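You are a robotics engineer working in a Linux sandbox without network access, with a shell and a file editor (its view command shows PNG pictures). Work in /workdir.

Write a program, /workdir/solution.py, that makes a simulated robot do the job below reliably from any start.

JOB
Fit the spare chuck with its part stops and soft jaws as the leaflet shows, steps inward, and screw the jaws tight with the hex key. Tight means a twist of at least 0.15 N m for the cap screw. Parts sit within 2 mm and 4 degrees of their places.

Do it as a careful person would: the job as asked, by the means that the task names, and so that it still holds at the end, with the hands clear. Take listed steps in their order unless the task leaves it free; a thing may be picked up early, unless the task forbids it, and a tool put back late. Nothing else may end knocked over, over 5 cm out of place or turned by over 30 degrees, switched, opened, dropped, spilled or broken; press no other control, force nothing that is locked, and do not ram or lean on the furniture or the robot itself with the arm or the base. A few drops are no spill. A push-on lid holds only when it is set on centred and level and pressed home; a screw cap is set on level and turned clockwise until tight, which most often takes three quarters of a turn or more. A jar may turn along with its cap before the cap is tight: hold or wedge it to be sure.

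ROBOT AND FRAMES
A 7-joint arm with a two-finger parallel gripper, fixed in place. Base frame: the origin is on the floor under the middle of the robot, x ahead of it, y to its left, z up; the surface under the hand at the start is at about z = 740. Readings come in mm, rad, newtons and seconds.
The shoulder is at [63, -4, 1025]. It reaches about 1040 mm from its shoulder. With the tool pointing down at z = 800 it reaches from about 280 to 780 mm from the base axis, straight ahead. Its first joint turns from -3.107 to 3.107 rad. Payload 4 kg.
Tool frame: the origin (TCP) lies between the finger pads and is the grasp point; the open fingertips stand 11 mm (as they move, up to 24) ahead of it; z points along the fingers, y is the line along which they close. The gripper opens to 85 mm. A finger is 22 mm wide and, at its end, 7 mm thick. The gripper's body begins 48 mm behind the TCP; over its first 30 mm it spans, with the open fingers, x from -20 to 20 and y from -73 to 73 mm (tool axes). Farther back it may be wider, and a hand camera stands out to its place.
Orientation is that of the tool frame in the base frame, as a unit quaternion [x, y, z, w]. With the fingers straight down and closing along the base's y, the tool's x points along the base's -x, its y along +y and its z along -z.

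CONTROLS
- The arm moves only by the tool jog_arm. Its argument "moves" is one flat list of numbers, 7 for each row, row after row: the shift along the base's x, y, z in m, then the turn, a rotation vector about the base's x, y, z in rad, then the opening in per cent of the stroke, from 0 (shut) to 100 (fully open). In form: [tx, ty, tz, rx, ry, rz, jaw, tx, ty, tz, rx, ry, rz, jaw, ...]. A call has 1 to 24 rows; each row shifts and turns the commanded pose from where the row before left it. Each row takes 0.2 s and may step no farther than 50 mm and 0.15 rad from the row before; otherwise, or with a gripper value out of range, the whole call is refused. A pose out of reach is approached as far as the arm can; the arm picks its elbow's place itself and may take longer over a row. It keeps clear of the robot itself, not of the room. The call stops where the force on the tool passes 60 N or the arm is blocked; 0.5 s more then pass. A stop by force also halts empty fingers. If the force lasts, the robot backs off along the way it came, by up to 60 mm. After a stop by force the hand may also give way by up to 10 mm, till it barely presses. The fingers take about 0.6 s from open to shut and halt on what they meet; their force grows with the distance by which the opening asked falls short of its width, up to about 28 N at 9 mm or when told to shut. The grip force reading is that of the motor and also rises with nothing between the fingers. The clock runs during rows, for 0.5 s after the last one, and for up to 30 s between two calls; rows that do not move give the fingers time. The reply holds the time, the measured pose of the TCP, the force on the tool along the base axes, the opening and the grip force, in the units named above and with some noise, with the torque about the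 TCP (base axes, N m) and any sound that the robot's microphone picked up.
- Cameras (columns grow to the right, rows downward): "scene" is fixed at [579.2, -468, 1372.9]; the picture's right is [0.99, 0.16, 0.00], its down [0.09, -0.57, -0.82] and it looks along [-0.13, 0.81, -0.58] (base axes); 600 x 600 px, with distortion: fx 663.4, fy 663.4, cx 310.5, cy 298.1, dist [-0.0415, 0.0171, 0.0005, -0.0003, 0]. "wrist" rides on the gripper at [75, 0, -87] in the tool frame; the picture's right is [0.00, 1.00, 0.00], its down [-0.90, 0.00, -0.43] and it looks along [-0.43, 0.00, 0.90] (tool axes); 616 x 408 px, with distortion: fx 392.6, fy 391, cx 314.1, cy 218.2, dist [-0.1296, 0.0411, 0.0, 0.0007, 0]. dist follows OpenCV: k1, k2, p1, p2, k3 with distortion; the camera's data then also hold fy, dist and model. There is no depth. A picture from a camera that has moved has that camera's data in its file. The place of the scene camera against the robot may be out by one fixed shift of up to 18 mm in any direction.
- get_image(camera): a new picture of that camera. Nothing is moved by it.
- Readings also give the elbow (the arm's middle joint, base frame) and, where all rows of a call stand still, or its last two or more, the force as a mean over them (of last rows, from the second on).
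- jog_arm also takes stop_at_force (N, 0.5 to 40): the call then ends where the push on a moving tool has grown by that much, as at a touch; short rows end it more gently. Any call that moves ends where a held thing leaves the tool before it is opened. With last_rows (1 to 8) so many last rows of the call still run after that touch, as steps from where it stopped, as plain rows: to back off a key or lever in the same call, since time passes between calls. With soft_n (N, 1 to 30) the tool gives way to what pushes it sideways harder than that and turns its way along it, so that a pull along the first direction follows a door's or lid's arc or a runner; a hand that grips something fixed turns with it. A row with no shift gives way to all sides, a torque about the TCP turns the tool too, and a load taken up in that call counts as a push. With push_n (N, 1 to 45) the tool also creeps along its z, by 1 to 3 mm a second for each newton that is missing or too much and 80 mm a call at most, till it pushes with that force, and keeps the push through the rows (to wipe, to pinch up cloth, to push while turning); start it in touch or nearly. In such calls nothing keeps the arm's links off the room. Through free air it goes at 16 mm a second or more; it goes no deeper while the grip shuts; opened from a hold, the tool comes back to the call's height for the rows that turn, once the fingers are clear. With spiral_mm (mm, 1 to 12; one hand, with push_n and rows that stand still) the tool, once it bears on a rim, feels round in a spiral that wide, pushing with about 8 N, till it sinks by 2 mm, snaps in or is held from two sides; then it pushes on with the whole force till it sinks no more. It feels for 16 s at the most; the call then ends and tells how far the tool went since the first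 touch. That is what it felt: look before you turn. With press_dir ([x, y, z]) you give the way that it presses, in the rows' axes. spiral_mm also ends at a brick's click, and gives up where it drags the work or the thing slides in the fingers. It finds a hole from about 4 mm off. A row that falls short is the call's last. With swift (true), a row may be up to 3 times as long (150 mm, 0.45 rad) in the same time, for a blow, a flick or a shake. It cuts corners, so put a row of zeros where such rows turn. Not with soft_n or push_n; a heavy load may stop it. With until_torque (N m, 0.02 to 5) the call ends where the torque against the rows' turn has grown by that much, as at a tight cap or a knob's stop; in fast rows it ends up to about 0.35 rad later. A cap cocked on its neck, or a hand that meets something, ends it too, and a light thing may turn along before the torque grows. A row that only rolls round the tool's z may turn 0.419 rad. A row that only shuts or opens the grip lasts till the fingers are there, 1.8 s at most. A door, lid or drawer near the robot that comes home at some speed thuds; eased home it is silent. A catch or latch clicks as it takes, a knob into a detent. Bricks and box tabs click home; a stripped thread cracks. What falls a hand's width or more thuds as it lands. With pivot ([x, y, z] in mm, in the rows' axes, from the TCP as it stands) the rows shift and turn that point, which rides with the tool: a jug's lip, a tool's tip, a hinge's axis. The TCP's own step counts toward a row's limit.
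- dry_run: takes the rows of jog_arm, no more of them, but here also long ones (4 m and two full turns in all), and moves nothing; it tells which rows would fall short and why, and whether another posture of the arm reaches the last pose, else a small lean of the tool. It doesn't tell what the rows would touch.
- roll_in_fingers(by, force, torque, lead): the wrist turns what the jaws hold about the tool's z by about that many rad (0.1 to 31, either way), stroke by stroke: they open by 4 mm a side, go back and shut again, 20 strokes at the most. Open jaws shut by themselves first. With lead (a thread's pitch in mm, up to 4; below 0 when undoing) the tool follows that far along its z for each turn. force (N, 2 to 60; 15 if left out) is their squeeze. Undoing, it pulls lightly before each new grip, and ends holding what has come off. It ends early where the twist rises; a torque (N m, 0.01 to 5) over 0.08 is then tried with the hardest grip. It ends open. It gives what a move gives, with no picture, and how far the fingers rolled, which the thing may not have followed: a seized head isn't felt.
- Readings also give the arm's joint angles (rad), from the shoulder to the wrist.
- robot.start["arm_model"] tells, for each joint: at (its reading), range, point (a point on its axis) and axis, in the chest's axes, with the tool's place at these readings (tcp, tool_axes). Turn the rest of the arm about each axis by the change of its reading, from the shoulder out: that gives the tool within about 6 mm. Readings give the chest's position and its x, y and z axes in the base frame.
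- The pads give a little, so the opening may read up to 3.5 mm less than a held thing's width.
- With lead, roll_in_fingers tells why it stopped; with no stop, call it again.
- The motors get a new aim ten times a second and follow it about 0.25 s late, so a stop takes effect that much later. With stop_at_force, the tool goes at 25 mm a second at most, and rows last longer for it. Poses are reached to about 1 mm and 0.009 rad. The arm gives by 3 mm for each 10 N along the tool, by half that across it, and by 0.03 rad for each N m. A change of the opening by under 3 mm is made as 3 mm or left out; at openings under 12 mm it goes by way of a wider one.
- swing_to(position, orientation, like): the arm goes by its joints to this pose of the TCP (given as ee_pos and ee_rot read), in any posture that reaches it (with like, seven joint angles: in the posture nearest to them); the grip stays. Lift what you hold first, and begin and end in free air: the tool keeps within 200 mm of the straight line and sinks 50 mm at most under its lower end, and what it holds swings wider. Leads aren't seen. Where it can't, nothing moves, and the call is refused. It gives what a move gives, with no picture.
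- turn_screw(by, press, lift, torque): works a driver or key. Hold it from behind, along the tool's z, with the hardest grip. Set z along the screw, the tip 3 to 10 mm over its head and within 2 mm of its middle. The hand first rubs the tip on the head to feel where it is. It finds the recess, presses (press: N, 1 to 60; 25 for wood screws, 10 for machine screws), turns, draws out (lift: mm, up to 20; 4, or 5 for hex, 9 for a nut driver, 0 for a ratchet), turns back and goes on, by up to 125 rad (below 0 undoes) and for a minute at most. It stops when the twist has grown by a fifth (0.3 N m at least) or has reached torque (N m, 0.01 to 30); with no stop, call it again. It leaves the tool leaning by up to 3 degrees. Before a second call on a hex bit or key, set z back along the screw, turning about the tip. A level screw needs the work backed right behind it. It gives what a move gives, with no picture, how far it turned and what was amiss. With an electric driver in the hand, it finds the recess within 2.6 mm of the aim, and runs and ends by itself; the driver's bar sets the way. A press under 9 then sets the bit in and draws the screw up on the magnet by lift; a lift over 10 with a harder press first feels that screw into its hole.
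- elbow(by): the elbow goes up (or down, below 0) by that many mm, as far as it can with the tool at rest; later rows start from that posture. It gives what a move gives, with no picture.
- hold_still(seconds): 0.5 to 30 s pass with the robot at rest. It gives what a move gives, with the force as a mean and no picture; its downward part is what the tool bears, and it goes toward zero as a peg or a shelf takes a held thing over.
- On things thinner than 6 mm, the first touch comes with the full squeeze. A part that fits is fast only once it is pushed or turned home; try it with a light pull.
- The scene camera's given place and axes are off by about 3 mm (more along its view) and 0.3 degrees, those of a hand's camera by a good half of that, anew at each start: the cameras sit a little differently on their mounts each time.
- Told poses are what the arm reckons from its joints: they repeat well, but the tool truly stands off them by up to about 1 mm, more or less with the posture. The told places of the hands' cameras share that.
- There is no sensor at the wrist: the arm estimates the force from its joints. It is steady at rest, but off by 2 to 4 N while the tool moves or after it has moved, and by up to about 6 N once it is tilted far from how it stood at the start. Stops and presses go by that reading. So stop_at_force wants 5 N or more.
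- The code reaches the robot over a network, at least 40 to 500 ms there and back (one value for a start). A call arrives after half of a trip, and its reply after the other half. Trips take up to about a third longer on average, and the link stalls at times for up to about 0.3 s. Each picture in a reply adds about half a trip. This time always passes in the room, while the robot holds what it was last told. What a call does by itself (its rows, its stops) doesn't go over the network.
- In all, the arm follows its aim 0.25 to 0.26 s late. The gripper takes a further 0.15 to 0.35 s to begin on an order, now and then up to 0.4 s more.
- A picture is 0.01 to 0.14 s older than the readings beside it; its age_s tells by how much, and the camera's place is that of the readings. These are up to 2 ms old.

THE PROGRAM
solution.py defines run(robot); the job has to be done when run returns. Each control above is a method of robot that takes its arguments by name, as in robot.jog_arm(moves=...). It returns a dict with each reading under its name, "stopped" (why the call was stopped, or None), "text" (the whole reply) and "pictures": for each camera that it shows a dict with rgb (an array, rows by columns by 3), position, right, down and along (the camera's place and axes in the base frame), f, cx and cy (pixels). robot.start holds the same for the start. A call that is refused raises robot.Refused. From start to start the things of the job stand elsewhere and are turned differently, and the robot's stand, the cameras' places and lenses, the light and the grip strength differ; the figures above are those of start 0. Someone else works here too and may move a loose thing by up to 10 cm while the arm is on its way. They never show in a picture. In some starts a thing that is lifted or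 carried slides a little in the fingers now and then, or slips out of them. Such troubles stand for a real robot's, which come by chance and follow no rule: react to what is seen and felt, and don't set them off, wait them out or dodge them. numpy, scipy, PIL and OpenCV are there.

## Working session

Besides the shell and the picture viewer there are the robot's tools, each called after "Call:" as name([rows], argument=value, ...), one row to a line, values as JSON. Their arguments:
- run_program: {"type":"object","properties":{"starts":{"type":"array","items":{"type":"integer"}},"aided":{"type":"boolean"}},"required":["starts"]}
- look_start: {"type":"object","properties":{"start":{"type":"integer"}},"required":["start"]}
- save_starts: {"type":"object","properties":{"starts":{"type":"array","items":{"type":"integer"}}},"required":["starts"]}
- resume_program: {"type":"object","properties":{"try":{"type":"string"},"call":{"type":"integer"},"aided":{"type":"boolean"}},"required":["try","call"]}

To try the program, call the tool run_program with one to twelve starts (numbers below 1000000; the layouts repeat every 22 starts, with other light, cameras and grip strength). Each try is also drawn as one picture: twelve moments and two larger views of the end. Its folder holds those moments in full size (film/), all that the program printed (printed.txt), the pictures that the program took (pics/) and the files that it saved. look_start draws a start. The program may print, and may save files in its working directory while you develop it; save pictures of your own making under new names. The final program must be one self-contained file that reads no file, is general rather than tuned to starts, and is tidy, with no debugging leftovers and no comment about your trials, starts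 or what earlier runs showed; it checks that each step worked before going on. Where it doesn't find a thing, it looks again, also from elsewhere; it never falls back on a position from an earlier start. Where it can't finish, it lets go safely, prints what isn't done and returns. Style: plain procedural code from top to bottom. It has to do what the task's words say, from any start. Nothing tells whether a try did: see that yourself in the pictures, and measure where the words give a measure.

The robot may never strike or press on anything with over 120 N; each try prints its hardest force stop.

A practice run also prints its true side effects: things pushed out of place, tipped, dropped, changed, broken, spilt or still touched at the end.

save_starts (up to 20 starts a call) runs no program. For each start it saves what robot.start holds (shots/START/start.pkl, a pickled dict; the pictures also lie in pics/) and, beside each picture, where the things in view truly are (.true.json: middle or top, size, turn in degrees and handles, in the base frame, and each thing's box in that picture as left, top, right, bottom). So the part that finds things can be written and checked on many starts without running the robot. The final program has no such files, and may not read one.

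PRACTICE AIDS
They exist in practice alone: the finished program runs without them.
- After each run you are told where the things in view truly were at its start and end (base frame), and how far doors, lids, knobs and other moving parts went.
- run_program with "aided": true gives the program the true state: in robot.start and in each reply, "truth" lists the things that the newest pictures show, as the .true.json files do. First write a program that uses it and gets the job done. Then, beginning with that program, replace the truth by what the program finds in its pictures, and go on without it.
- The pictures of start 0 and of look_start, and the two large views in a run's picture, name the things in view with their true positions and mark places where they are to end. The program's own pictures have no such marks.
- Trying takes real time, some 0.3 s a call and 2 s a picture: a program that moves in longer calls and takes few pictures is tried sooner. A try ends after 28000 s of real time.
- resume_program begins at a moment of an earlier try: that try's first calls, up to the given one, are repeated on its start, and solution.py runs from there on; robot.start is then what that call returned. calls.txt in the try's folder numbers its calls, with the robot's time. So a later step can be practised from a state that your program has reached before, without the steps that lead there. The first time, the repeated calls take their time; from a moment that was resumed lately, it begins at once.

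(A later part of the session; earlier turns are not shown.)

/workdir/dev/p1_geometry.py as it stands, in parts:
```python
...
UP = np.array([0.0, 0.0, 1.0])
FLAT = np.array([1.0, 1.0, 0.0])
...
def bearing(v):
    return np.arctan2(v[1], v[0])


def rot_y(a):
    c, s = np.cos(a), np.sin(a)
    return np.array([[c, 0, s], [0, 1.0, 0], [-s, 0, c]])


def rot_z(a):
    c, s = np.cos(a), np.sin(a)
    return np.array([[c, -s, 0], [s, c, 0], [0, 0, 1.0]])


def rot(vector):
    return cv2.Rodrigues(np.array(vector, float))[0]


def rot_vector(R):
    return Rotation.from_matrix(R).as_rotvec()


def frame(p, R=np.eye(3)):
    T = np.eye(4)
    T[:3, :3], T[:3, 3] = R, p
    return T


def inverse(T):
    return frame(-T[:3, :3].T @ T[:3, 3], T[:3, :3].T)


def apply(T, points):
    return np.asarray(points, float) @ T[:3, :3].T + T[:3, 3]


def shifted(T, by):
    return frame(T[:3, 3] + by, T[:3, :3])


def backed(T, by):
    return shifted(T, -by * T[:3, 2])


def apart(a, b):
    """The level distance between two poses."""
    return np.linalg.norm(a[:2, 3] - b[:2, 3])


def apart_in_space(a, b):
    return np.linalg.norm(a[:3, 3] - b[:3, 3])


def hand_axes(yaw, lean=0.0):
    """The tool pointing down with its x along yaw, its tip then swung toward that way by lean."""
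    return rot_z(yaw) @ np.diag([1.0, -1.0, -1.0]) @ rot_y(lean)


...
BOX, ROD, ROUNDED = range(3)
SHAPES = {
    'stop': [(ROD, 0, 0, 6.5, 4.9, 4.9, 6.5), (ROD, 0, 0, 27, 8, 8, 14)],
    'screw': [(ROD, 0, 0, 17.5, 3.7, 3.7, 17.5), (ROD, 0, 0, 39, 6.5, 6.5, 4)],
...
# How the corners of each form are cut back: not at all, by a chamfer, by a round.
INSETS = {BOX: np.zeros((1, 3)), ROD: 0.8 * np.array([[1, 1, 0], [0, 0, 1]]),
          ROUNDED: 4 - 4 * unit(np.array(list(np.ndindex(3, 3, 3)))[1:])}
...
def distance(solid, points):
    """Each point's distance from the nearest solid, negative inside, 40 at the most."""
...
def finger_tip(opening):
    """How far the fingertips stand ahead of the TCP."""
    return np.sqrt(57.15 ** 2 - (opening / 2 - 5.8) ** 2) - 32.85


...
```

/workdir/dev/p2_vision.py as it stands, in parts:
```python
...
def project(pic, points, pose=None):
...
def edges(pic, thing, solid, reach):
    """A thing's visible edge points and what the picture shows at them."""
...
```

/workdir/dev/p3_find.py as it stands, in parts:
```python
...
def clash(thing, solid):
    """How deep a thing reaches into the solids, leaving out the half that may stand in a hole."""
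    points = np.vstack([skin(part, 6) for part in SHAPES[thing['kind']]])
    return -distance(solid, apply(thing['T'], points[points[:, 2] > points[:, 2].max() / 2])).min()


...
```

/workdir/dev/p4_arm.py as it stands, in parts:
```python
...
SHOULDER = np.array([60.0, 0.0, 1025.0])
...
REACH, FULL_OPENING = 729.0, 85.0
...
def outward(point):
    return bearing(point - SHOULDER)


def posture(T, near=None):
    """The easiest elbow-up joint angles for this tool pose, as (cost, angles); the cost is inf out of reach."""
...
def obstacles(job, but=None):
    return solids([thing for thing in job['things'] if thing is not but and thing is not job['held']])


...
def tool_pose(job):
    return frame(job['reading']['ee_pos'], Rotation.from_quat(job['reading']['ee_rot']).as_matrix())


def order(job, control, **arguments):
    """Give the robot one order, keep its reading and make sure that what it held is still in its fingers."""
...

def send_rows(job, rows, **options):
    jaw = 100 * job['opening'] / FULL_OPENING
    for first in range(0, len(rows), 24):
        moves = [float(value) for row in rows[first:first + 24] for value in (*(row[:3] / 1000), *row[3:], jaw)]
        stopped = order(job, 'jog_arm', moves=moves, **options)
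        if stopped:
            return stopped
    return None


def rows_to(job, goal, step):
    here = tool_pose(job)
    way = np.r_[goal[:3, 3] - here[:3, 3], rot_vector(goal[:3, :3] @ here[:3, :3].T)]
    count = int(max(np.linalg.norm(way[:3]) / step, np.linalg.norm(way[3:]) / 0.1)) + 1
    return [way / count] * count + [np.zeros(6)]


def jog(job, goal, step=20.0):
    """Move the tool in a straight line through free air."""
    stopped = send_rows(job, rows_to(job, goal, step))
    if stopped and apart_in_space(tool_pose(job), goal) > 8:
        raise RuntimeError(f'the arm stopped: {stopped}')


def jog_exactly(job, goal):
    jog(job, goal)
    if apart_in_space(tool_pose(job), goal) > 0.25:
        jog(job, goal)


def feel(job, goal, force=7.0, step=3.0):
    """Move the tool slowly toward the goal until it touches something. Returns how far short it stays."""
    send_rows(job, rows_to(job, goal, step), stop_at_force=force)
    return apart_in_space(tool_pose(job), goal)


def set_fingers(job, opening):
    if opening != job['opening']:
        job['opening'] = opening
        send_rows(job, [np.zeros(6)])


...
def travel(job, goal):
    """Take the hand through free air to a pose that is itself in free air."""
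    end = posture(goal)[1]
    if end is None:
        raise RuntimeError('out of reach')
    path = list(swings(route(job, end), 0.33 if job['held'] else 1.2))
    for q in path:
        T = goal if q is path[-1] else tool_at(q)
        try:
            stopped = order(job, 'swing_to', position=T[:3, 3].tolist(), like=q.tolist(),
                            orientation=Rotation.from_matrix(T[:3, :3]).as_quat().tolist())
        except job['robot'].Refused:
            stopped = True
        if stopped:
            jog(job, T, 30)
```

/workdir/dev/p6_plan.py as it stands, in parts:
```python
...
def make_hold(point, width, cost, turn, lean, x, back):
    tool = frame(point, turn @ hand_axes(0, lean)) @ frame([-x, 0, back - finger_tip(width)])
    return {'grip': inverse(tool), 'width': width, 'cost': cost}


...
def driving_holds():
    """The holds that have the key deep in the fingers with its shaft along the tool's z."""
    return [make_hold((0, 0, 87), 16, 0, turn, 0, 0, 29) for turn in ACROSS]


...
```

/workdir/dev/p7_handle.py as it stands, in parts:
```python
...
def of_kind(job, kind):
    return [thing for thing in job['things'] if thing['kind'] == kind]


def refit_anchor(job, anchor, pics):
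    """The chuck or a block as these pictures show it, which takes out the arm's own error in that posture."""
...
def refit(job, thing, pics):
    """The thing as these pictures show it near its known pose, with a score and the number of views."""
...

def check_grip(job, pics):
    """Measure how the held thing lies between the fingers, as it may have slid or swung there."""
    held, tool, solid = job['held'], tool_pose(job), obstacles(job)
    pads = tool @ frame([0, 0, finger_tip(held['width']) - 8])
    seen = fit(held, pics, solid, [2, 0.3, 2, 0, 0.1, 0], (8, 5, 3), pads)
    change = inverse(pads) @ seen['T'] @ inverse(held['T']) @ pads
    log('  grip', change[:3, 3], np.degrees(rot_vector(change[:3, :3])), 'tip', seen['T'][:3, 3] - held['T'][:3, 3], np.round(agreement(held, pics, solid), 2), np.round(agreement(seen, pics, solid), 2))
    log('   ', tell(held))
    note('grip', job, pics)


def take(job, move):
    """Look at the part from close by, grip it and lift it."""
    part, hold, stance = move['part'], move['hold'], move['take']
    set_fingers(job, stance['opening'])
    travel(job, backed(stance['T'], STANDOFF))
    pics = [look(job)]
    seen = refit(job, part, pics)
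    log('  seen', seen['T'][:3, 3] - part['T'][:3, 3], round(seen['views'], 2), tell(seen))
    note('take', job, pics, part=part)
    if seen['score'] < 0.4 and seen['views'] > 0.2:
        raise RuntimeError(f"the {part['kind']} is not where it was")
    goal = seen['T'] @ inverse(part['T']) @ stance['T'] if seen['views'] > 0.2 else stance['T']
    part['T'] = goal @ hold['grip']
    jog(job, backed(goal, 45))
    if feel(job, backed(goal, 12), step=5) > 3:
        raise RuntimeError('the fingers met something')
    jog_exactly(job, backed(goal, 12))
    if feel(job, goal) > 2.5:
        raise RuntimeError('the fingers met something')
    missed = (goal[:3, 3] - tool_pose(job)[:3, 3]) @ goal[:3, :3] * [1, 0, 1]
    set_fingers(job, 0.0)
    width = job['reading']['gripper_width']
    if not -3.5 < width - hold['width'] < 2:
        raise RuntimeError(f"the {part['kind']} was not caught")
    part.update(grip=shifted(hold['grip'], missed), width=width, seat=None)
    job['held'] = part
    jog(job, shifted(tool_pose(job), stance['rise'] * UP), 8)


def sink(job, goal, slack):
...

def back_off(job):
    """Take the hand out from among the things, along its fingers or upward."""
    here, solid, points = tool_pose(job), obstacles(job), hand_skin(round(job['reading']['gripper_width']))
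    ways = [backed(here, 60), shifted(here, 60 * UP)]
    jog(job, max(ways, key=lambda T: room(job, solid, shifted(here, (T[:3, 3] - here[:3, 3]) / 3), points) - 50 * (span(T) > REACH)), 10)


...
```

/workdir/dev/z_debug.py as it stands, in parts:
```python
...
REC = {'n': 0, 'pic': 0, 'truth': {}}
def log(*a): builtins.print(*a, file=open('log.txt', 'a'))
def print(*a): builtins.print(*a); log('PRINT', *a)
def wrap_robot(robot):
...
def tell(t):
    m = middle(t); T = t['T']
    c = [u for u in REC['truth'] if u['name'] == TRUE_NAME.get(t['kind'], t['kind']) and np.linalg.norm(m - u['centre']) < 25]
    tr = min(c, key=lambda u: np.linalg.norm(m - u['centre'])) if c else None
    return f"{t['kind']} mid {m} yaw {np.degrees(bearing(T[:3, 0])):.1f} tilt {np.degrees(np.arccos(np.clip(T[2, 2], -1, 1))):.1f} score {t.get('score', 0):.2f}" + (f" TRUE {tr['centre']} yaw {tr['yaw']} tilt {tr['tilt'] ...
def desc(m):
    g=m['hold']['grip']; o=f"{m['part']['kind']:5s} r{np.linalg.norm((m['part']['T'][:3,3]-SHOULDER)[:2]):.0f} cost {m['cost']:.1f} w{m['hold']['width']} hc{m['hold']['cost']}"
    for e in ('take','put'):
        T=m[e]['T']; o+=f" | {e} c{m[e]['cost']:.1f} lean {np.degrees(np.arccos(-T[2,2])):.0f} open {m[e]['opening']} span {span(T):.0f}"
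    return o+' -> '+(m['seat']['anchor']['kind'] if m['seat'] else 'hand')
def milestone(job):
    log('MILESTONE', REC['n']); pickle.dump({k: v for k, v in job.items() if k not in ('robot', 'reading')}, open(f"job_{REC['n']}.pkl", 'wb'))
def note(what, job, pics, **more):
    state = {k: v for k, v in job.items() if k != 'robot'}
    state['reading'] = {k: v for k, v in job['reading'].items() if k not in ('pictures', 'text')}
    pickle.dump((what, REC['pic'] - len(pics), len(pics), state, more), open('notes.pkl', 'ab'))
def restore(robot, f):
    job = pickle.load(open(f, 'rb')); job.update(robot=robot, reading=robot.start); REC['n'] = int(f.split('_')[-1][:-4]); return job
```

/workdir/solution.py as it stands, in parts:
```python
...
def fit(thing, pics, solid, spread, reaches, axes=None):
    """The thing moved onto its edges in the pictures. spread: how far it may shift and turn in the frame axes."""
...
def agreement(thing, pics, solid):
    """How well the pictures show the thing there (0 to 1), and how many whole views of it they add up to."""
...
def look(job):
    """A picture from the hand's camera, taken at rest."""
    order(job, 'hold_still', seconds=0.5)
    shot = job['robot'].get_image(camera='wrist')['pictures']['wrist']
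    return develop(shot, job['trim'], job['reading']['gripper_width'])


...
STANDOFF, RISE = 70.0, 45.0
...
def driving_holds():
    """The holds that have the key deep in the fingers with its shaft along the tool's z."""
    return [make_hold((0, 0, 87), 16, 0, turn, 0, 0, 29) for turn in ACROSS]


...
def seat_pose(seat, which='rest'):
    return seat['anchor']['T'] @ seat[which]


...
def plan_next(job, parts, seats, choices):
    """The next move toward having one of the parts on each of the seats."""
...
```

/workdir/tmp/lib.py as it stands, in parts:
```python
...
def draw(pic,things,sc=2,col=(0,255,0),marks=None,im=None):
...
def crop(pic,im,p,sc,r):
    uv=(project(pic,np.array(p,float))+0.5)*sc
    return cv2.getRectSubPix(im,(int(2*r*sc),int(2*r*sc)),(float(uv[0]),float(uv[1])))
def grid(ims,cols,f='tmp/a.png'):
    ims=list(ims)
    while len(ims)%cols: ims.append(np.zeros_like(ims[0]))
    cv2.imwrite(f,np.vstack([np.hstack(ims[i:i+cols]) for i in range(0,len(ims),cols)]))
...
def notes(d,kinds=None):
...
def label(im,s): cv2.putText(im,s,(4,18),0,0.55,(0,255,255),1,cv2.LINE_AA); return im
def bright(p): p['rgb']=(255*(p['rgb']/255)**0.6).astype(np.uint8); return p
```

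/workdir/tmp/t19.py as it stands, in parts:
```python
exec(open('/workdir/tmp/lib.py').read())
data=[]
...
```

```bash
cd /workdir; python - <<'E'
s=open('dev/p1_geometry.py').read()
s=s.replace("ROD: 0.8 * np.array([[1, 1, 0], [0, 0, 1]])","ROD: np.array([[1, 1, 0], [0, 0, 1]])")
s=s.replace("(ROD, 0, 0, 27, 8, 8, 14)","(ROD, 0, 0, 27, 7.9, 7.9, 14)")
open('dev/p1_geometry.py','w').write(s)
s=open('dev/p3_find.py').read()
s=s.replace("""    return -distance(solid, apply(thing['T'], points[points[:, 2] > points[:, 2].max() / 2])).min()""",
"""    upper = points[points[:, 2] > points[:, 2].max() / 2]
    return -distance(solid, apply(thing['T'], np.vstack([upper, upper.mean(0)]))).min()""")
open('dev/p3_find.py','w').write(s)
s=open('dev/p4_arm.py').read()
old=s[s.index("def send_rows"):s.index("def feel")]
new='''def send_rows(job, rows, **options):
    """Jog by rows of a shift and a turn, and keep track of the pose that the arm aims at."""
    jaw = 100 * job['opening'] / FULL_OPENING
    for first in range(0, len(rows), 24):
        batch = rows[first:first + 24]
        moves = [float(value) for row in batch for value in (*(row[:3] / 1000), *row[3:], jaw)]
        for row in batch:
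            job['aim'] = frame(job['aim'][:3, 3] + row[:3], rot(row[3:]) @ job['aim'][:3, :3])
        stopped = order(job, 'jog_arm', moves=moves, **options)
        if stopped or 'push_n' in options or apart_in_space(job['aim'], tool_pose(job)) > 5:
            job['aim'] = tool_pose(job)
        if stopped:
            return stopped
    return None


def rows_to(job, goal, step):
    way = np.r_[goal[:3, 3] - job['aim'][:3, 3], rot_vector(goal[:3, :3] @ job['aim'][:3, :3].T)]
    count = int(max(np.linalg.norm(way[:3]) / step, np.linalg.norm(way[3:]) / 0.1)) + 1
    return [way / count] * count + [np.zeros(6)]


def jog(job, goal, step=20.0):
    """Move the tool in a straight line through free air."""
    stopped = send_rows(job, rows_to(job, goal, step))
    if stopped and apart_in_space(tool_pose(job), goal) > 8:
        raise RuntimeError(f'the arm stopped: {stopped}')


'''
s=s.replace(old,new)
s=s.replace("""        try:
            stopped = order(job, 'swing_to', position=T[:3, 3].tolist(), like=q.tolist(),
                            orientation=Rotation.from_matrix(T[:3, :3]).as_quat().tolist())
        except job['robot'].Refused:
            stopped = True
        if stopped:
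            jog(job, T, 30)""","""        before, job['aim'] = job['aim'], T
        try:
            if order(job, 'swing_to', position=T[:3, 3].tolist(), like=q.tolist(),
                     orientation=Rotation.from_matrix(T[:3, :3]).as_quat().tolist()):
                job['aim'] = tool_pose(job)
        except job['robot'].Refused:
            job['aim'] = before
        if job['aim'] is not T:
            jog(job, T, 30)""")
open('dev/p4_arm.py','w').write(s)

s=open('dev/p7_handle.py').read()
old=s[s.index("def check_grip"):s.index("def back_off")]
new='''def check_grip(job, pics):
    """Measure how the held thing lies between the fingers, as it may have slid down or swung there."""
    held, tool, solid = job['held'], tool_pose(job), obstacles(job)
    pads = frame(apply(tool, [0, 0, finger_tip(held['width']) - 8]), hand_axes(bearing(tool[:3, 1]) + np.pi / 2))
    tries = []
    for slide, swing in [(0, 0), (3, 0), (6, 0), (10, 0), (0, 0.1), (0, -0.1), (4, 0.1), (4, -0.1), (2, 0.25), (2, -0.25)]:
        start = dict(held, T=pads @ frame([0, 0, slide], rot_y(swing)) @ inverse(pads) @ held['T'])
        seen = fit(start, pics, solid, [0.6, 0.2, 2, 0, 0.02, 0], (6, 4, 3), pads)
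        tries.append((agreement(seen, pics, solid)[0] - 0.1 * (slide > 0) - 0.15 * (swing != 0), seen['T']))
        if tries[-1][0] > 0.7:
            break
    score, T = max(tries, key=lambda option: option[0])
    change = inverse(pads) @ T @ inverse(held['T']) @ pads
    log('  grip', len(tries), change[:3, 3], np.degrees(rot_vector(change[:3, :3]))[1].round(1), 'tip', T[:3, 3] - held['T'][:3, 3], np.round(agreement(held, pics, solid), 2), round(score, 2))
    note('grip', job, pics)
    if score > 0.3:
        held.update(T=T, grip=inverse(tool) @ T)
    log('   ', tell(held))


def take(job, move):
    """Look at the part on the way in, grip it and lift it."""
    part, hold, stance = move['part'], move['hold'], move['take']
    goal = stance['T']
    set_fingers(job, stance['opening'])
    travel(job, backed(goal, STANDOFF))
    for away in (18, 0):
        pics = [look(job)]
        seen = refit(job, part, pics)
        log('  seen', seen['T'][:3, 3] - part['T'][:3, 3], round(seen['views'], 2), tell(seen))
        note('take', job, pics, part=part)
        if seen['views'] > 0.2:
            if seen['score'] < 0.35:
                raise RuntimeError(f"the {part['kind']} is not where it was")
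            goal, part['T'] = seen['T'] @ inverse(part['T']) @ goal, seen['T']
        if feel(job, backed(goal, away), step=5 if away else 3) > 3:
            raise RuntimeError('the fingers met something')
    set_fingers(job, 0.0)
    width = job['reading']['gripper_width']
    if not -3.5 < width - hold['width'] < 2:
        raise RuntimeError(f"the {part['kind']} was not caught")
    missed = inverse(tool_pose(job)) @ goal
    grip = frame(missed[:3, 3] * [1, 0, 1], rot_y(rot_vector(missed[:3, :3])[1])) @ hold['grip']
    part.update(grip=grip, width=width, seat=None)
    job['held'] = part
    jog(job, shifted(job['aim'], stance['rise'] * UP), 8)


def sink(job, release, slack):
    """Lower what is held to the pose release, feeling round for the hole if it meets a rim. Tells whether it got there."""
    held = job['held']
    feel(job, shifted(release, -1.5 * UP) @ inverse(held['grip']), force=8.0, step=2.5)
    log('  sunk', held['T'][:3, 3] - release[:3, 3])
    if held['T'][2, 3] - release[2, 3] > slack:
        check_grip(job, [look(job)])
    if held['T'][2, 3] - release[2, 3] > slack and apart(held['T'], release) < 2:
        send_rows(job, [np.zeros(6)] * 2, push_n=10, spiral_mm=4, press_dir=[0, 0, -1])
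        log('  spiral', held['T'][:3, 3] - release[:3, 3])
    return held['T'][2, 3] - release[2, 3] < slack


def let_go(job, opening):
    job['held'] = None
    set_fingers(job, opening)
    here = tool_pose(job)
    jog(job, backed(here, 20), 5)
    jog(job, backed(here, STANDOFF))


def put(job, move):
    """Carry the held part over its seat, aim it by a picture, set it in and let go."""
    part, seat, stance = move['part'], move['seat'], move['put']
    place = inverse(seat['anchor']['T']) @ stance['T'] @ move['hold']['grip']
    travel(job, shifted(stance['T'], stance['rise'] * UP))
    for _ in range(3):
        pics = [look(job)]
        check_grip(job, pics)
        release = refit_anchor(job, seat['anchor'], pics)['T'] @ place
        hover = shifted(release, (seat['depth'] + 6) * UP) @ inverse(part['grip'])
        jog(job, shifted(hover, 10 * UP))
        feel(job, hover)
        if sink(job, release, 1.5 if part['kind'] == 'jaw' else 5.0):
            break
        jog(job, shifted(job['aim'], 10 * UP), 5)
        jog(job, shifted(release, stance['rise'] * UP) @ inverse(part['grip']))
    else:
        raise RuntimeError(f"the {part['kind']} does not go in")
    let_go(job, stance['opening'])
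    part.update(T=seat_pose(seat), seat=seat)
    pics = [look(job)]
    seen = fit(part, pics, obstacles(job, part), [2, 2, 2, 0.03, 0.03, 0.05], (6, 4, 3))
    log('  placed', seen['T'][:3, 3] - part['T'][:3, 3], np.round(agreement(seen, pics, obstacles(job, part)), 2), tell(seen))
    note('placed', job, pics, part=part)


'''
s=s.replace(old,new)
open('dev/p7_handle.py','w').write(s)
s=open('dev/z_debug.py').read()
s=s.replace("job.update(robot=robot, reading=robot.start);","job.update(robot=robot, reading=robot.start); job.setdefault('aim', tool_pose(job));")
open('dev/z_debug.py','w').write(s)
E
cat > dev/p8_screw.py <<'E'


# ---------------------------------------------------------------- tightening

def take_key(job):
    """Get the key into the fingers with its shaft along the tool, by way of a stopover if its block is far away."""
    for _ in range(4):
        move = plan_next(job, of_kind(job, 'key'), [None], driving_holds())
        log('MOVE', desc(move)); milestone(job)
        take(job, move)
        if move['seat'] is None:
            return
        put(job, move)
    raise RuntimeError('no straight grip on the key')
E
cat > tmp/x3.py <<'E'

def tr(job, what=''):
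    job['robot'].get_image(camera='scene')
    s = [u for u in REC['truth'] if u['name'] == 'hex key' or (u['name'] == 'cap screw' and np.linalg.norm(np.array(u['centre'][:2]) - job['aim'][:2, 3]) < 25)]
    log('   TRUE', what, [(u['name'], u['centre'], u['yaw'], u['tilt'], u['foot_top_z']) for u in s], 'tool yaw', round(np.degrees(bearing(tool_pose(job)[:3, 0])), 1))
def run(robot):
    robot = wrap_robot(robot)
    job = restore(robot, '/workdir/runs/017_start5/job_295.pkl')
    try:
        take_key(job)
        key = job['held']
        screw = min(of_kind(job, 'screw'), key=lambda s: np.linalg.norm((s['T'][:3, 3] - SHOULDER)[:2]))
        head = apply(screw['T'], [0, 0, 43])
        T = frame(head + (82 + 20) * UP, hand_axes(outward(head) - 2.7))
        log('posture', posture(T))
        travel(job, T)
        pics = [look(job)]
        check_grip(job, pics)
        refit_anchor(job, job['chuck'], pics)
        log('tip in tool', key['grip'][:3, 3], 'head', head)
        milestone(job)
    except Exception: print(traceback.format_exc())
E
cat > mk.sh <<'E'
#!/bin/sh
cat dev/p*_*.py dev/z_debug.py $1 > solution.py; python -m py_compile solution.py
E
chmod +x mk.sh; ./mk.sh tmp/x3.py; tail -3 runs/017_start5/calls.txt | cut -c1-200; grep MILESTONE runs/017_start5/log.txt | tail -1
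```

```text
299 544.1 s swing_to
300 545.4 s hold_still
301 545.6 s get_image
MILESTONE 295
```

Call:
resume_program(try="017_start5", call=295, aided=true)

```text
start 5: the program ran to its end; ended at 574 s after 16 calls; force stops 0; side effects: ck key is still touched; picture: runs/018_start5/film.png
truly, at the start (base frame, mm): part stop middle [416.0, 528.0, 760.0], turned 23.0 degrees; soft jaw middle [663.0, 474.0, 755.0], turned -128.0 degrees; part stop middle [436.0, 312.0, 760.0], turned 67.0 degrees; soft jaw middle [466.0, 579.0, 755.0], turned 175.0 degrees; part stop middle [481.0, 352.0, 760.0], turned -94.0 degrees; soft jaw middle [673.0, 374.0, 755.0], turned -141.0 degrees; cap screw middle [439.0, -44.0, 745.0], turned 166.0 degrees; cap screw middle [539.0, -35.0, 767.0], turned -53.0 degrees; cap screw middle [586.0, -159.0, 745.0], turned -175.0 degrees; screw block middle [524.0, 8.0, 753.0], turned -71.0 degrees; hex key middle [704.0, 20.0, 793.0], turned -120.0 degrees; key block middle [704.0, 20.0, 763.0], turned -120.0 degrees
truly, at the end (base frame, mm): part stop middle [627.0, 169.0, 808.0], turned 8.0 degrees; soft jaw middle [584.0, 154.0, 822.0], turned -120.0 degrees; part stop middle [575.0, 200.0, 808.0], turned -66.0 degrees; soft jaw middle [663.0, 199.0, 822.0], turned 0.0 degrees; part stop middle [627.0, 230.0, 808.0], turned 117.0 degrees; soft jaw middle [584.0, 245.0, 822.0], turned 120.0 degrees; cap screw middle [662.0, 200.0, 826.0], turned 103.0 degrees; cap screw middle [584.0, 155.0, 826.0], turned -176.0 degrees; cap screw middle [584.0, 245.0, 826.0], turned 178.0 degrees; hex key middle [585.0, 156.0, 914.0], turned 42.0 degrees; screw block middle [524.0, 8.0, 753.0], turned -71.0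 degrees; key block middle [704.0, 20.0, 763.0], turned -120.0 degrees; stop block middle [520.0, 450.0, 751.0], turned -90.0 degrees; leaflet middle [957.0, 264.0, 873.0], turned -87.0 degrees
```

```bash
cd /workdir; cut -c1-220 runs/018_start5/log.txt; cat runs/018_start5/printed.txt; cat > tmp/t20.py <<'E'
exec(open('/workdir/tmp/lib.py').read())
ims=[]
for what,pics,job,more in notes(sys.argv[1],sys.argv[2].split(',')):
    p=bright(pics[0]); h=more.get('part') or job['held']
    im=draw(p,[],1.3)
    if h:
        m=edges(p,h,obstacles(job,h),3)
        for uv in project(p,m['points']): cv2.circle(im,tuple(np.round(((uv+0.5)*1.3-0.5)*16).astype(int)),10,(0,255,0),-1,cv2.LINE_AA,4)
    ims.append(label(im[:,140:660].copy(),what))
sel=[int(a) for a in sys.argv[3:]] or range(len(ims))
grid([ims[i] for i in sel][:6],3)
E
OMP_NUM_THREADS=1 python tmp/t20.py runs/018_start5 take,grip
```

```text
MOVE key   r644 cost 0.1 w16 hc0 | take c0.1 lean 1 open 30 span 656 | put c0.1 lean 1 open 30 span 656 -> hand
MILESTONE 295
#296 t534.4 jog_arm {'moves': '1 rows'} -> [497.5, 268.0, 861.5] w29.5 F[-2.8, 2.5, -1.2] T[-0.23, -0.15, -0.52] q[1.16, 1.21, -0.04, 1.99, -1.44, -1.62, -0.04] 
#297 t536.1 swing_to {'position': [496.93, 268.44, 952.3]} -> [496.9, 268.6, 952.2] w29.5 F[-3.3, 5.1, -1.9] T[-0.07, -0.4, -0.81] q[1.21, 0.96, 0.02, 2.08, -1.46, -1.54, 0.1] 
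#298 t541.6 swing_to {'position': [717.88, 467.64, 860.94]} -> [717.7, 467.4, 860.7] w29.5 F[-2.3, 2.0, 0.1] T[-0.24, -0.22, -0.43] q[0.6, 0.94, -0.01, 1.35, -0.75, 0.03, 0.58] 
#299 t547.2 swing_to {'position': [704.33, 21.18, 988.27]} -> [704.6, 21.0, 988.6] w29.5 F[-1.9, 1.0, 0.7] T[-0.18, -0.3, -0.01] q[0.03, 0.92, 0.02, 0.6, -0.03, 1.63, 1.03] 
#300 t548.9 swing_to {'position': [704.37, 19.18, 898.27]} -> [704.5, 18.7, 898.2] w29.5 F[-0.8, 3.2, 0.2] T[-0.53, -0.04, -0.04] q[0.02, 0.94, 0.01, 0.84, -0.02, 1.37, 1.04] 
#302 picture 0
  seen [ 0.14 -0.02  0.  ] 1.0 key mid [703.71  20.57 793.53] yaw 59.6 tilt 0.9 score 0.93 TRUE [704.0, 20.0, 793.0] yaw -120.0 tilt 0 z [746.0, 841.0]
#303 t553.7 jog_arm {'moves': '12 rows', 'stop_at_force': 7.0} -> [703.9, 20.5, 846.6] w29.5 F[-0.5, 2.3, -0.1] T[-0.31, -0.06, -0.13] q[0.03, 0.98, 0.01, 0.92, -0.02, 1.25, 1.02] 
#305 picture 1
  seen [ 0.23  0.32 -0.  ] 1.0 key mid [703.94  20.89 793.53] yaw 59.3 tilt 0.9 score 0.76 TRUE [704.0, 20.0, 793.0] yaw -120.0 tilt 0 z [746.0, 841.0]
#306 t557.9 jog_arm {'moves': '8 rows', 'stop_at_force': 7.0} -> [704.3, 20.5, 828.8] w29.5 F[-1.7, 2.6, -0.4] T[-0.42, -0.3, -0.01] q[0.03, 1.0, 0.01, 0.94, -0.02, 1.21, 1.02] 
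#307 t559.3 jog_arm {'moves': '1 rows'} -> [704.2, 20.3, 828.3] w15.5 F[-1.5, 2.8, -0.9] T[-0.44, -0.32, 0.02] q[0.03, 1.0, 0.01, 0.94, -0.02, 1.21, 1.02] 
#308 t561.5 jog_arm {'moves': '7 rows'} -> [704.2, 21.1, 873.9] w15.5 F[-0.8, 1.9, -1.0] T[-0.25, -0.12, -0.17] q[0.03, 0.96, 0.0, 0.88, -0.02, 1.31, 1.02] 
posture (np.float64(0.2948029060307009), array([ 0.49,  0.66,  0.38,  1.28, -0.24,  1.25, -2.52]))
#309 t572.6 swing_to {'position': [584.05, 154.4, 949.03]} -> [584.0, 155.0, 948.9] w15.5 F[-1.1, 1.1, -1.9] T[-0.07, -0.23, 0.01] q[0.5, 0.65, 0.4, 1.28, -0.25, 1.26, -2.51] 
#311 picture 2
  grip 10 [-0.72  0.07  4.43] 1.1 tip [-0.47 -0.32 -4.41] [0.29 0.28] 0.52
    key mid [583.97 155.12 909.6 ] yaw -138.3 tilt 1.4 score 0.81 TRUE [585.0, 156.0, 914.0] yaw 42.0 tilt 1 z [866.0, 962.0]
  anchor chuck [-0.15 -0.21 -0.  ] 0.71 0.33
tip in tool [ 0.73  0.06 86.69] head [584.05 154.4  847.03]
MILESTONE 311
```

View /workdir/tmp/a.png

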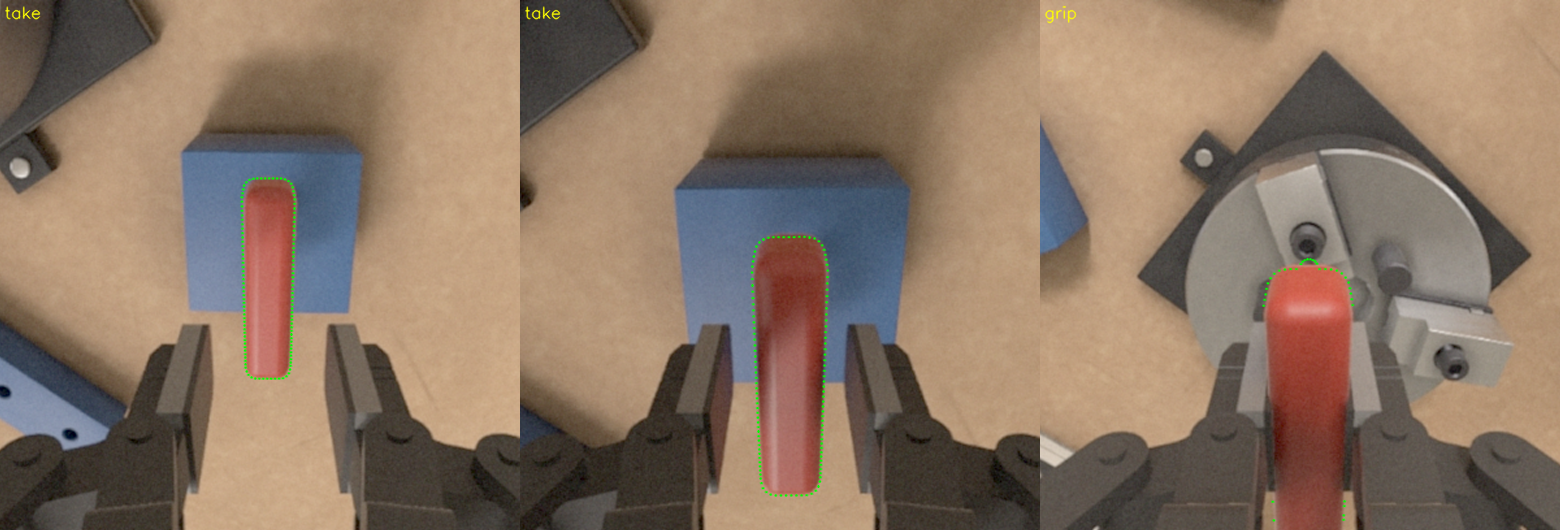

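```bash
cd /workdir; cat > tmp/xh.py <<'E'

def tr(job, what=''):
    job['robot'].get_image(camera='wrist')
    s = [u for u in REC['truth'] if u['name'] == 'hex key' or (u['name'] in ('cap screw',) and np.linalg.norm(np.array(u['centre'][:2]) - job['aim'][:2, 3]) < 25)]
    log('   TRUE', what, [(u['name'], u['centre'], u['yaw'], u['tilt'], u['foot_top_z']) for u in s], 'tool yaw', round(np.degrees(bearing(tool_pose(job)[:3, 0])), 1))
def roll(job, angle, step=0.41, **options):
    count = int(abs(angle) / step) + 1
    return send_rows(job, [np.r_[0, 0, 0, job['aim'][:3, 2] * angle / count]] * count + [np.zeros(6)], **options)
E
cat > tmp/x3.py <<'E'
def run(robot):
    robot = wrap_robot(robot)
    job = restore(robot, '/workdir/runs/018_start5/job_311.pkl')
    try:
        head = np.array([584.05, 154.4, 847.03])
        roll(job, -5.6)
        log(job['reading']['text'][-900:])
        for k in range(3):
            R = job['aim'][:3, :3]
            top = frame(head + (82 + 3) * UP, R)
            jog(job, top); tr(job, 'hover')
            feel(job, shifted(top, -10 * UP), force=6, step=2); tr(job, 'touch')
            roll(job, 1.2, 0.15, push_n=8); tr(job, 'rolled 1.2')
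            roll(job, 2 * np.pi - 1.2, push_n=8, until_torque=0.5); tr(job, 'stroke')
            jog(job, frame(head + (82 + 3) * UP, job['aim'][:3, :3])); tr(job, 'lifted')
            roll(job, -2 * np.pi)
        milestone(job)
    except Exception: print(traceback.format_exc())
E
./mk.sh "tmp/xh.py tmp/x3.py"
```

```text
(no output)
```

Call:
resume_program(try="018_start5", call=311, aided=true)

```text
start 5: the program ran to its end; ended at 652 s after 34 calls; force stops 0; side effects: ck key is still touched; picture: runs/019_start5/film.png
truly, at the start (base frame, mm): part stop middle [416.0, 528.0, 760.0], turned 23.0 degrees; soft jaw middle [663.0, 474.0, 755.0], turned -128.0 degrees; part stop middle [436.0, 312.0, 760.0], turned 67.0 degrees; soft jaw middle [466.0, 579.0, 755.0], turned 175.0 degrees; part stop middle [481.0, 352.0, 760.0], turned -94.0 degrees; soft jaw middle [673.0, 374.0, 755.0], turned -141.0 degrees; cap screw middle [439.0, -44.0, 745.0], turned 166.0 degrees; cap screw middle [539.0, -35.0, 767.0], turned -53.0 degrees; cap screw middle [586.0, -159.0, 745.0], turned -175.0 degrees; screw block middle [524.0, 8.0, 753.0], turned -71.0 degrees; hex key middle [704.0, 20.0, 793.0], turned -120.0 degrees; key block middle [704.0, 20.0, 763.0], turned -120.0 degrees
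truly, at the end (base frame, mm): part stop middle [627.0, 169.0, 808.0], turned 8.0 degrees; soft jaw middle [584.0, 154.0, 822.0], turned -120.0 degrees; part stop middle [575.0, 200.0, 808.0], turned -66.0 degrees; soft jaw middle [663.0, 199.0, 822.0], turned 0.0 degrees; part stop middle [627.0, 230.0, 808.0], turned 117.0 degrees; soft jaw middle [584.0, 245.0, 822.0], turned 120.0 degrees; cap screw middle [662.0, 200.0, 826.0], turned 103.0 degrees; cap screw middle [584.0, 155.0, 823.0], turned 11.0 degrees; cap screw middle [584.0, 245.0, 826.0], turned 178.0 degrees; hex key middle [586.0, 154.0, 892.0], turned 3.0 degrees; screw block middle [524.0, 8.0, 753.0], turned -71.0 degrees; key block middle [704.0, 20.0, 763.0], turned -120.0 degrees; stop block middle [520.0, 450.0, 751.0], turned -90.0 degrees; leaflet middle [957.0, 264.0, 873.0], turned -87.0 degrees
```

```bash
cd /workdir; grep -v picture runs/019_start5/log.txt | cut -c1-330; cat runs/019_start5/printed.txt
```

```text
#312 t580.3 jog_arm {'moves': '15 rows'} -> [583.7, 154.1, 949.2] w15.5 F[-0.7, 0.7, -1.1] T[-0.25, -0.17, 0.07] q[-0.26, 1.04, -1.41, 1.25, 1.02, 1.6, 2.23] 
t: 580.3
ee_pos: [583.7, 154.1, 949.2]
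ee_rot: [-0.02, 1.0, 0.002, 0.0]
force: [-0.7, 0.7, -1.1]
torque: [-0.25, -0.17, 0.07]
gripper_width: 15.5
grip_force: 44.5
joint angles: [-0.264, 1.038, -1.412, 1.248, 1.016, 1.599, 2.232]
elbow: [404.2, -103.9, 1243.9]
joints allow a turn about the tool's z of: [6.283, -0.873]
chest position: [0.1, -0.0, 1024.9]
chest axes: [[1.0, 0.0, 0.0], [0.0, 1.0, 0.0], [0.0, 0.0, 1.0]]
#313 t581.4 jog_arm {'moves': '2 rows'} -> [584.0, 154.3, 931.7] w15.5 F[0.6, 1.6, -1.1] T[-0.22, -0.04, 0.0] q[-0.27, 1.06, -1.4, 1.28, 1.03, 1.57, 2.23] 
   TRUE hover [('cap screw', [584.0, 155.0, 826.0], -176.0, 0, [804.0, 847.0]), ('hex key', [585.0, 155.0, 897.0], 3.0, 1, [849.0, 945.0])] tool yaw -177.3
#315 t583.6 jog_arm {'moves': '7 rows', 'stop_at_force': 6} -> [583.9, 154.2, 929.5] w15.5 F[0.1, 1.1, 0.3] T[-0.28, -0.13, -0.03] q[-0.27, 1.06, -1.39, 1.28, 1.03, 1.56, 2.22] {'stopped': "stopped in row 5: the force on the tool changed by as much as was asked; the commanded pose now lies on the row's line, as far along as the 
   TRUE touch [('cap screw', [584.0, 155.0, 826.0], -176.0, 0, [804.0, 847.0]), ('hex key', [585.0, 155.0, 895.0], 3.0, 0, [847.0, 943.0])] tool yaw -177.3
#317 t586.7 jog_arm {'moves': '10 rows', 'push_n': 8} -> [584.1, 154.5, 929.2] w15.5 F[-1.4, 1.0, 6.9] T[-0.25, -0.12, 0.05] q[-0.23, 0.93, -1.14, 1.29, 0.82, 1.41, 1.14] 
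   TRUE rolled 1.2 [('cap screw', [584.0, 155.0, 826.0], 121.0, 0, [804.0, 847.0]), ('hex key', [585.0, 154.0, 895.0], -66.0, 0, [847.0, 942.0])] tool yaw 114.0
#319 t595.7 jog_arm {'moves': '14 rows', 'push_n': 8, 'until_torque': 0.5} -> [583.5, 154.8, 923.8] w15.5 F[-4.4, 0.6, 2.2] T[-0.14, -0.09, -0.08] q[0.61, 0.71, 0.61, 1.33, -0.4, 1.23, -3.08] 
   TRUE stroke [('cap screw', [584.0, 155.0, 825.0], -148.0, 0, [803.0, 846.0]), ('hex key', [584.0, 155.0, 889.0], 3.0, 0, [841.0, 936.0])] tool yaw -177.5
#321 t597.2 jog_arm {'moves': '2 rows'} -> [584.1, 153.7, 931.0] w15.5 F[-1.8, 0.8, -0.2] T[-0.15, -0.36, -0.02] q[0.63, 0.7, 0.65, 1.33, -0.43, 1.25, -3.06] 
   TRUE lifted [('cap screw', [584.0, 155.0, 825.0], -148.0, 0, [803.0, 846.0]), ('hex key', [585.0, 154.0, 897.0], 3.0, 0, [849.0, 944.0])] tool yaw -177.5
#323 t604.2 jog_arm {'moves': '17 rows'} -> [584.8, 154.3, 931.2] w15.5 F[-0.7, 0.4, -1.4] T[-0.19, -0.19, -0.26] q[-0.23, 0.95, -1.19, 1.28, 0.87, 1.45, 2.31] 
#324 t605.4 jog_arm {'moves': '2 rows'} -> [584.8, 154.2, 931.2] w15.5 F[-0.7, 0.4, -1.4] T[-0.18, -0.19, -0.26] q[-0.23, 0.95, -1.19, 1.28, 0.86, 1.45, 2.31] 
   TRUE hover [('cap screw', [584.0, 155.0, 825.0], -148.0, 0, [803.0, 846.0]), ('hex key', [586.0, 154.0, 896.0], 2.0, 0, [849.0, 944.0])] tool yaw -177.6
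#326 t607.5 jog_arm {'moves': '7 rows', 'stop_at_force': 6} -> [584.3, 154.3, 928.3] w15.5 F[-1.3, 0.8, -0.4] T[-0.32, -0.24, -0.24] q[-0.23, 0.95, -1.18, 1.28, 0.87, 1.44, 2.31] {'stopped': "stopped in row 5: the force on the tool changed by as much as was asked; the commanded pose now lies on the row's line, as far along as th
   TRUE touch [('cap screw', [584.0, 155.0, 825.0], -148.0, 0, [803.0, 846.0]), ('hex key', [586.0, 154.0, 894.0], 2.0, 0, [846.0, 941.0])] tool yaw -177.6
#328 t610.8 jog_arm {'moves': '10 rows', 'push_n': 8} -> [584.1, 154.7, 928.0] w15.5 F[-2.9, 2.9, 6.4] T[-0.5, -0.1, -0.04] q[-0.15, 0.83, -0.91, 1.28, 0.65, 1.33, 1.25] 
   TRUE rolled 1.2 [('cap screw', [584.0, 155.0, 825.0], 147.0, 0, [803.0, 846.0]), ('hex key', [585.0, 154.0, 893.0], -66.0, 0, [846.0, 941.0])] tool yaw 114.1
#330 t619.8 jog_arm {'moves': '14 rows', 'push_n': 8, 'until_torque': 0.5} -> [583.7, 154.6, 926.1] w15.5 F[-4.8, 0.1, 6.3] T[0.02, 0.05, -0.04] q[0.61, 0.71, 0.6, 1.32, -0.4, 1.24, -3.08] 
   TRUE stroke [('cap screw', [584.0, 155.0, 824.0], -137.0, 0, [802.0, 845.0]), ('hex key', [584.0, 155.0, 891.0], 3.0, 0, [844.0, 939.0])] tool yaw -177.1
#332 t621.5 jog_arm {'moves': '2 rows'} -> [585.4, 153.3, 927.4] w15.5 F[-0.5, 0.5, -1.2] T[-0.26, -0.2, -0.01] q[0.63, 0.71, 0.64, 1.33, -0.42, 1.24, -3.06] 
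   TRUE lifted [('cap screw', [584.0, 155.0, 824.0], -137.0, 0, [802.0, 845.0]), ('hex key', [586.0, 153.0, 893.0], 3.0, 0, [845.0, 940.0])] tool yaw -177.3
#334 t628.5 jog_arm {'moves': '17 rows'} -> [583.9, 153.9, 927.2] w15.5 F[-3.1, 0.9, 3.0] T[-0.02, -0.25, 0.02] q[-0.23, 0.95, -1.17, 1.28, 0.85, 1.44, 2.32] 
#335 t629.6 jog_arm {'moves': '2 rows'} -> [583.9, 153.9, 927.1] w15.5 F[-3.2, 1.5, 2.7] T[0.04, -0.24, 0.03] q[-0.23, 0.95, -1.17, 1.28, 0.85, 1.44, 2.32] 
   TRUE hover [('cap screw', [584.0, 155.0, 824.0], -18.0, 0, [802.0, 845.0]), ('hex key', [585.0, 154.0, 893.0], 3.0, 0, [845.0, 940.0])] tool yaw -177.5
#337 t631.7 jog_arm {'moves': '7 rows', 'stop_at_force': 6} -> [583.8, 154.0, 927.0] w15.5 F[-2.8, 1.2, 0.8] T[-0.05, -0.24, 0.09] q[-0.23, 0.95, -1.17, 1.28, 0.85, 1.44, 2.32] {'stopped': "stopped in row 5: the force on the tool changed by as much as was asked; the commanded pose now lies on the row's line, as far along as the 
   TRUE touch [('cap screw', [584.0, 155.0, 824.0], -18.0, 0, [802.0, 845.0]), ('hex key', [585.0, 154.0, 893.0], 2.0, 0, [845.0, 940.0])] tool yaw -177.5
#339 t634.9 jog_arm {'moves': '10 rows', 'push_n': 8} -> [584.2, 155.7, 926.6] w15.5 F[-4.0, 3.1, 5.8] T[-0.19, -0.15, -0.09] q[-0.15, 0.83, -0.89, 1.28, 0.63, 1.32, 1.26] 
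   TRUE rolled 1.2 [('cap screw', [584.0, 155.0, 824.0], -72.0, 0, [802.0, 845.0]), ('hex key', [584.0, 155.0, 892.0], -66.0, 0, [844.0, 939.0])] tool yaw 114.3
#341 t643.8 jog_arm {'moves': '14 rows', 'push_n': 8, 'until_torque': 0.5} -> [583.5, 154.6, 925.5] w15.5 F[-4.7, 1.1, 6.7] T[0.01, 0.15, -0.07] q[0.61, 0.7, 0.6, 1.33, -0.4, 1.23, -3.08] 
   TRUE stroke [('cap screw', [584.0, 155.0, 823.0], 5.0, 0, [801.0, 844.0]), ('hex key', [584.0, 155.0, 891.0], 3.0, 0, [843.0, 938.0])] tool yaw -177.4
#343 t645.3 jog_arm {'moves': '2 rows'} -> [585.7, 153.4, 926.6] w15.5 F[-0.1, 0.6, -0.6] T[-0.06, -0.07, -0.1] q[0.62, 0.71, 0.63, 1.32, -0.42, 1.25, -3.06] 
   TRUE lifted [('cap screw', [584.0, 155.0, 823.0], 5.0, 0, [801.0, 844.0]), ('hex key', [586.0, 153.0, 892.0], 3.0, 0, [844.0, 939.0])] tool yaw -177.4
#345 t652.3 jog_arm {'moves': '17 rows'} -> [585.1, 153.4, 926.7] w15.5 F[-1.3, 0.6, 0.0] T[-0.24, -0.23, 0.08] q[-0.24, 0.95, -1.18, 1.28, 0.86, 1.43, 2.32] 
MILESTONE 345
```

```bash
cd /workdir; cat > tmp/t21.py <<'E'
exec(open('/workdir/tmp/lib.py').read())
ims=[]
for what,pics,job,more in notes(sys.argv[1],['take','grip']):
    p=bright(pics[0]); h=more.get('part') or job['held']
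    im=draw(p,[],4)
    m=edges(p,h,obstacles(job,h),4)
    for uv,q in zip(project(p,m['points']),m['uv']):
        cv2.circle(im,tuple(np.round(((uv+0.5)*4-0.5)*16).astype(int)),14,(0,255,0),-1,cv2.LINE_AA,4)
        cv2.circle(im,tuple(np.round(((q+0.5)*4-0.5)*16).astype(int)),14,(255,255,0),-1,cv2.LINE_AA,4)
    end=apply(h['T'],[[35,0,83],[-35,0,83]]); end=end[np.argmin(project(p,end)[:,1])]
    ims.append(label(crop(p,im,end,4,60),what))
grid(ims[:3],3)
E
OMP_NUM_THREADS=1 python tmp/t21.py runs/018_start5
```

```text
(no output)
```

View /workdir/tmp/a.png

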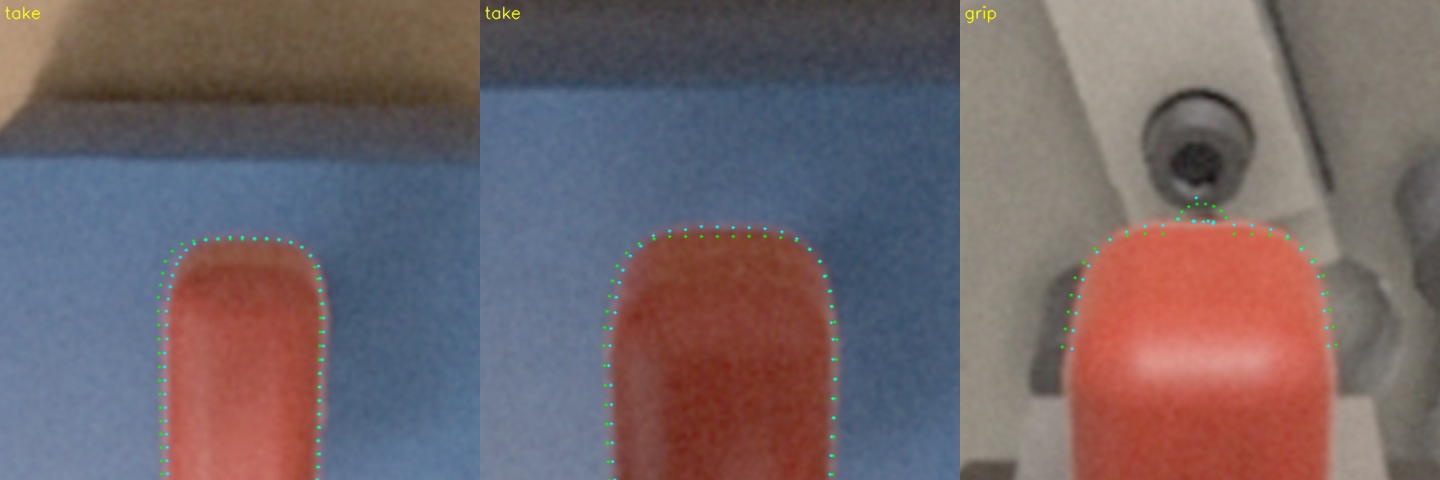

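```bash
cd /workdir; python - <<'E'
s=open('dev/p4_arm.py').read()
old=s[s.index("def send_rows"):s.index("def feel")]
new='''def follow(job, path, **options):
    """Jog through these poses, one a row, and keep track of the pose that the arm aims at. Tells why it stopped."""
    jaw = 100 * job['opening'] / FULL_OPENING
    for first in range(0, len(path), 24):
        poses = [job['aim']] + path[first:first + 24]
        rows = [np.r_[(b[:3, 3] - a[:3, 3]) / 1000, turn_between(a, b), jaw] for a, b in zip(poses, poses[1:])]
        job['aim'] = poses[-1]
        stopped = order(job, 'jog_arm', moves=np.ravel(rows).tolist(), **options)
        if stopped:
            here, passed = tool_pose(job), [T for a, b in zip(poses, poses[1:]) for T in line(a, b, 0.2, 0.005)]
            job['aim'] = min(passed, key=lambda T: apart_in_space(T, here) + 100 * np.linalg.norm(turn_between(T, here)))
            return stopped
    return None


def line(a, b, step, turn_step=0.1):
    """Poses in even steps from a to b."""
    shift, turn = b[:3, 3] - a[:3, 3], turn_between(a, b)
    count = int(max(np.linalg.norm(shift) / step, np.linalg.norm(turn) / turn_step)) + 1
    return [frame(a[:3, 3] + k / count * shift, rot(k / count * turn) @ a[:3, :3]) for k in range(1, count + 1)]


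def jog(job, goal, step=20.0):
    """Move the tool in a straight line through free air."""
    for _ in range(2):
        stopped = follow(job, line(job['aim'], goal, step) + [goal])
        miss = apart_in_space(tool_pose(job), goal)
        if stopped and miss > 8:
            job['aim'] = tool_pose(job)
            raise RuntimeError(f'the arm stopped: {stopped}')
        if miss < 1.8:
            return
        job['aim'] = tool_pose(job)


'''
s=s.replace(old,new)
s=s.replace("send_rows(job, rows_to(job, goal, step), stop_at_force=force)","follow(job, line(job['aim'], goal, step) + [goal], stop_at_force=force)")
s=s.replace("send_rows(job, [np.zeros(6)])","follow(job, [job['aim']])")
open('dev/p4_arm.py','w').write(s)
s=open('dev/p1_geometry.py').read()
s=s.replace('''def frame(p, R''','''def turn_between(a, b):
    return rot_vector(b[:3, :3] @ a[:3, :3].T)


def frame(p, R''')
open('dev/p1_geometry.py','w').write(s)
s=open('dev/p7_handle.py').read()
s=s.replace("""        send_rows(job, [np.zeros(6)] * 2, push_n=10, spiral_mm=4, press_dir=[0, 0, -1])
""","""        follow(job, [job['aim']] * 2, push_n=10, spiral_mm=4, press_dir=[0, 0, -1])
        job['aim'] = tool_pose(job)
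""")
open('dev/p7_handle.py','w').write(s)
s=open('dev/p6_plan.py').read()
s=s.replace("make_hold((0, 0, 87), 16, 0, turn, 0, 0, 29)","make_hold((0, 0, 87), 16, 0, turn, 0, -6, 29)")
open('dev/p6_plan.py','w').write(s)
E
cat > tmp/xh.py <<'E'

def tr(job, what=''):
    pics = [look(job)]
    s = [u for u in REC['truth'] if u['name'] == 'hex key' or (u['name'] in ('cap screw',) and np.linalg.norm(np.array(u['centre'][:2]) - job['aim'][:2, 3]) < 25)]
    log('   TRUE', what, [(u['centre'], u['yaw'], u['tilt'], u['foot_top_z']) for u in s], 'diff', (s[0]['yaw'] - s[-1]['yaw']) % 60, 'tip', job['held']['T'][:3, 3] if job['held'] else '')
    note(what, job, pics)
    return pics
def keyat(job, p, yaw): return frame(p, rot_z(yaw)) @ inverse(job['held']['grip'])
def turning(job, p, a, b, step=0.145):
    return [keyat(job, p, y) for y in np.linspace(a, b, int(abs(b - a) / step) + 2)[1:]]
E
cat > tmp/x3.py <<'E'
def run(robot):
    robot = wrap_robot(robot)
    job = restore(robot, '/workdir/runs/017_start5/job_295.pkl')
    try:
        take_key(job)
        key = job['held']
        tr(job, 'lifted from block')
        head = np.array([584.05, 154.4, 847.03])
        yaw = outward(head) + 2.7 + bearing(key['grip'][:3, 0])
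        travel(job, keyat(job, head + 20 * UP, yaw))
        log(posture(job['aim']), key['grip'])
        pics = tr(job, 'high')
        head += refit_anchor(job, job['chuck'], pics)['T'][:3, 3] - job['chuck']['T'][:3, 3]
        head[2] = 847
        for k in range(8):
            jog(job, keyat(job, head + 4 * UP, yaw)); tr(job, 'hover')
            feel(job, keyat(job, head - (8 + 1.25 * k) * UP, yaw), force=6, step=2); tr(job, 'touch')
            p = head * FLAT + (job['aim'] @ key['grip'])[2, 3] * UP
            follow(job, turning(job, p, yaw, yaw - 2 * np.pi), push_n=6, until_torque=0.5); tr(job, 'stroke')
            jog(job, keyat(job, head + 10 * UP, yaw))
            follow(job, turning(job, head + 10 * UP, yaw - 2 * np.pi, yaw, 0.43), swift=True)
            milestone(job)
    except Exception: print(traceback.format_exc())
E
./mk.sh "tmp/xh.py tmp/x3.py"
```

```text
(no output)
```

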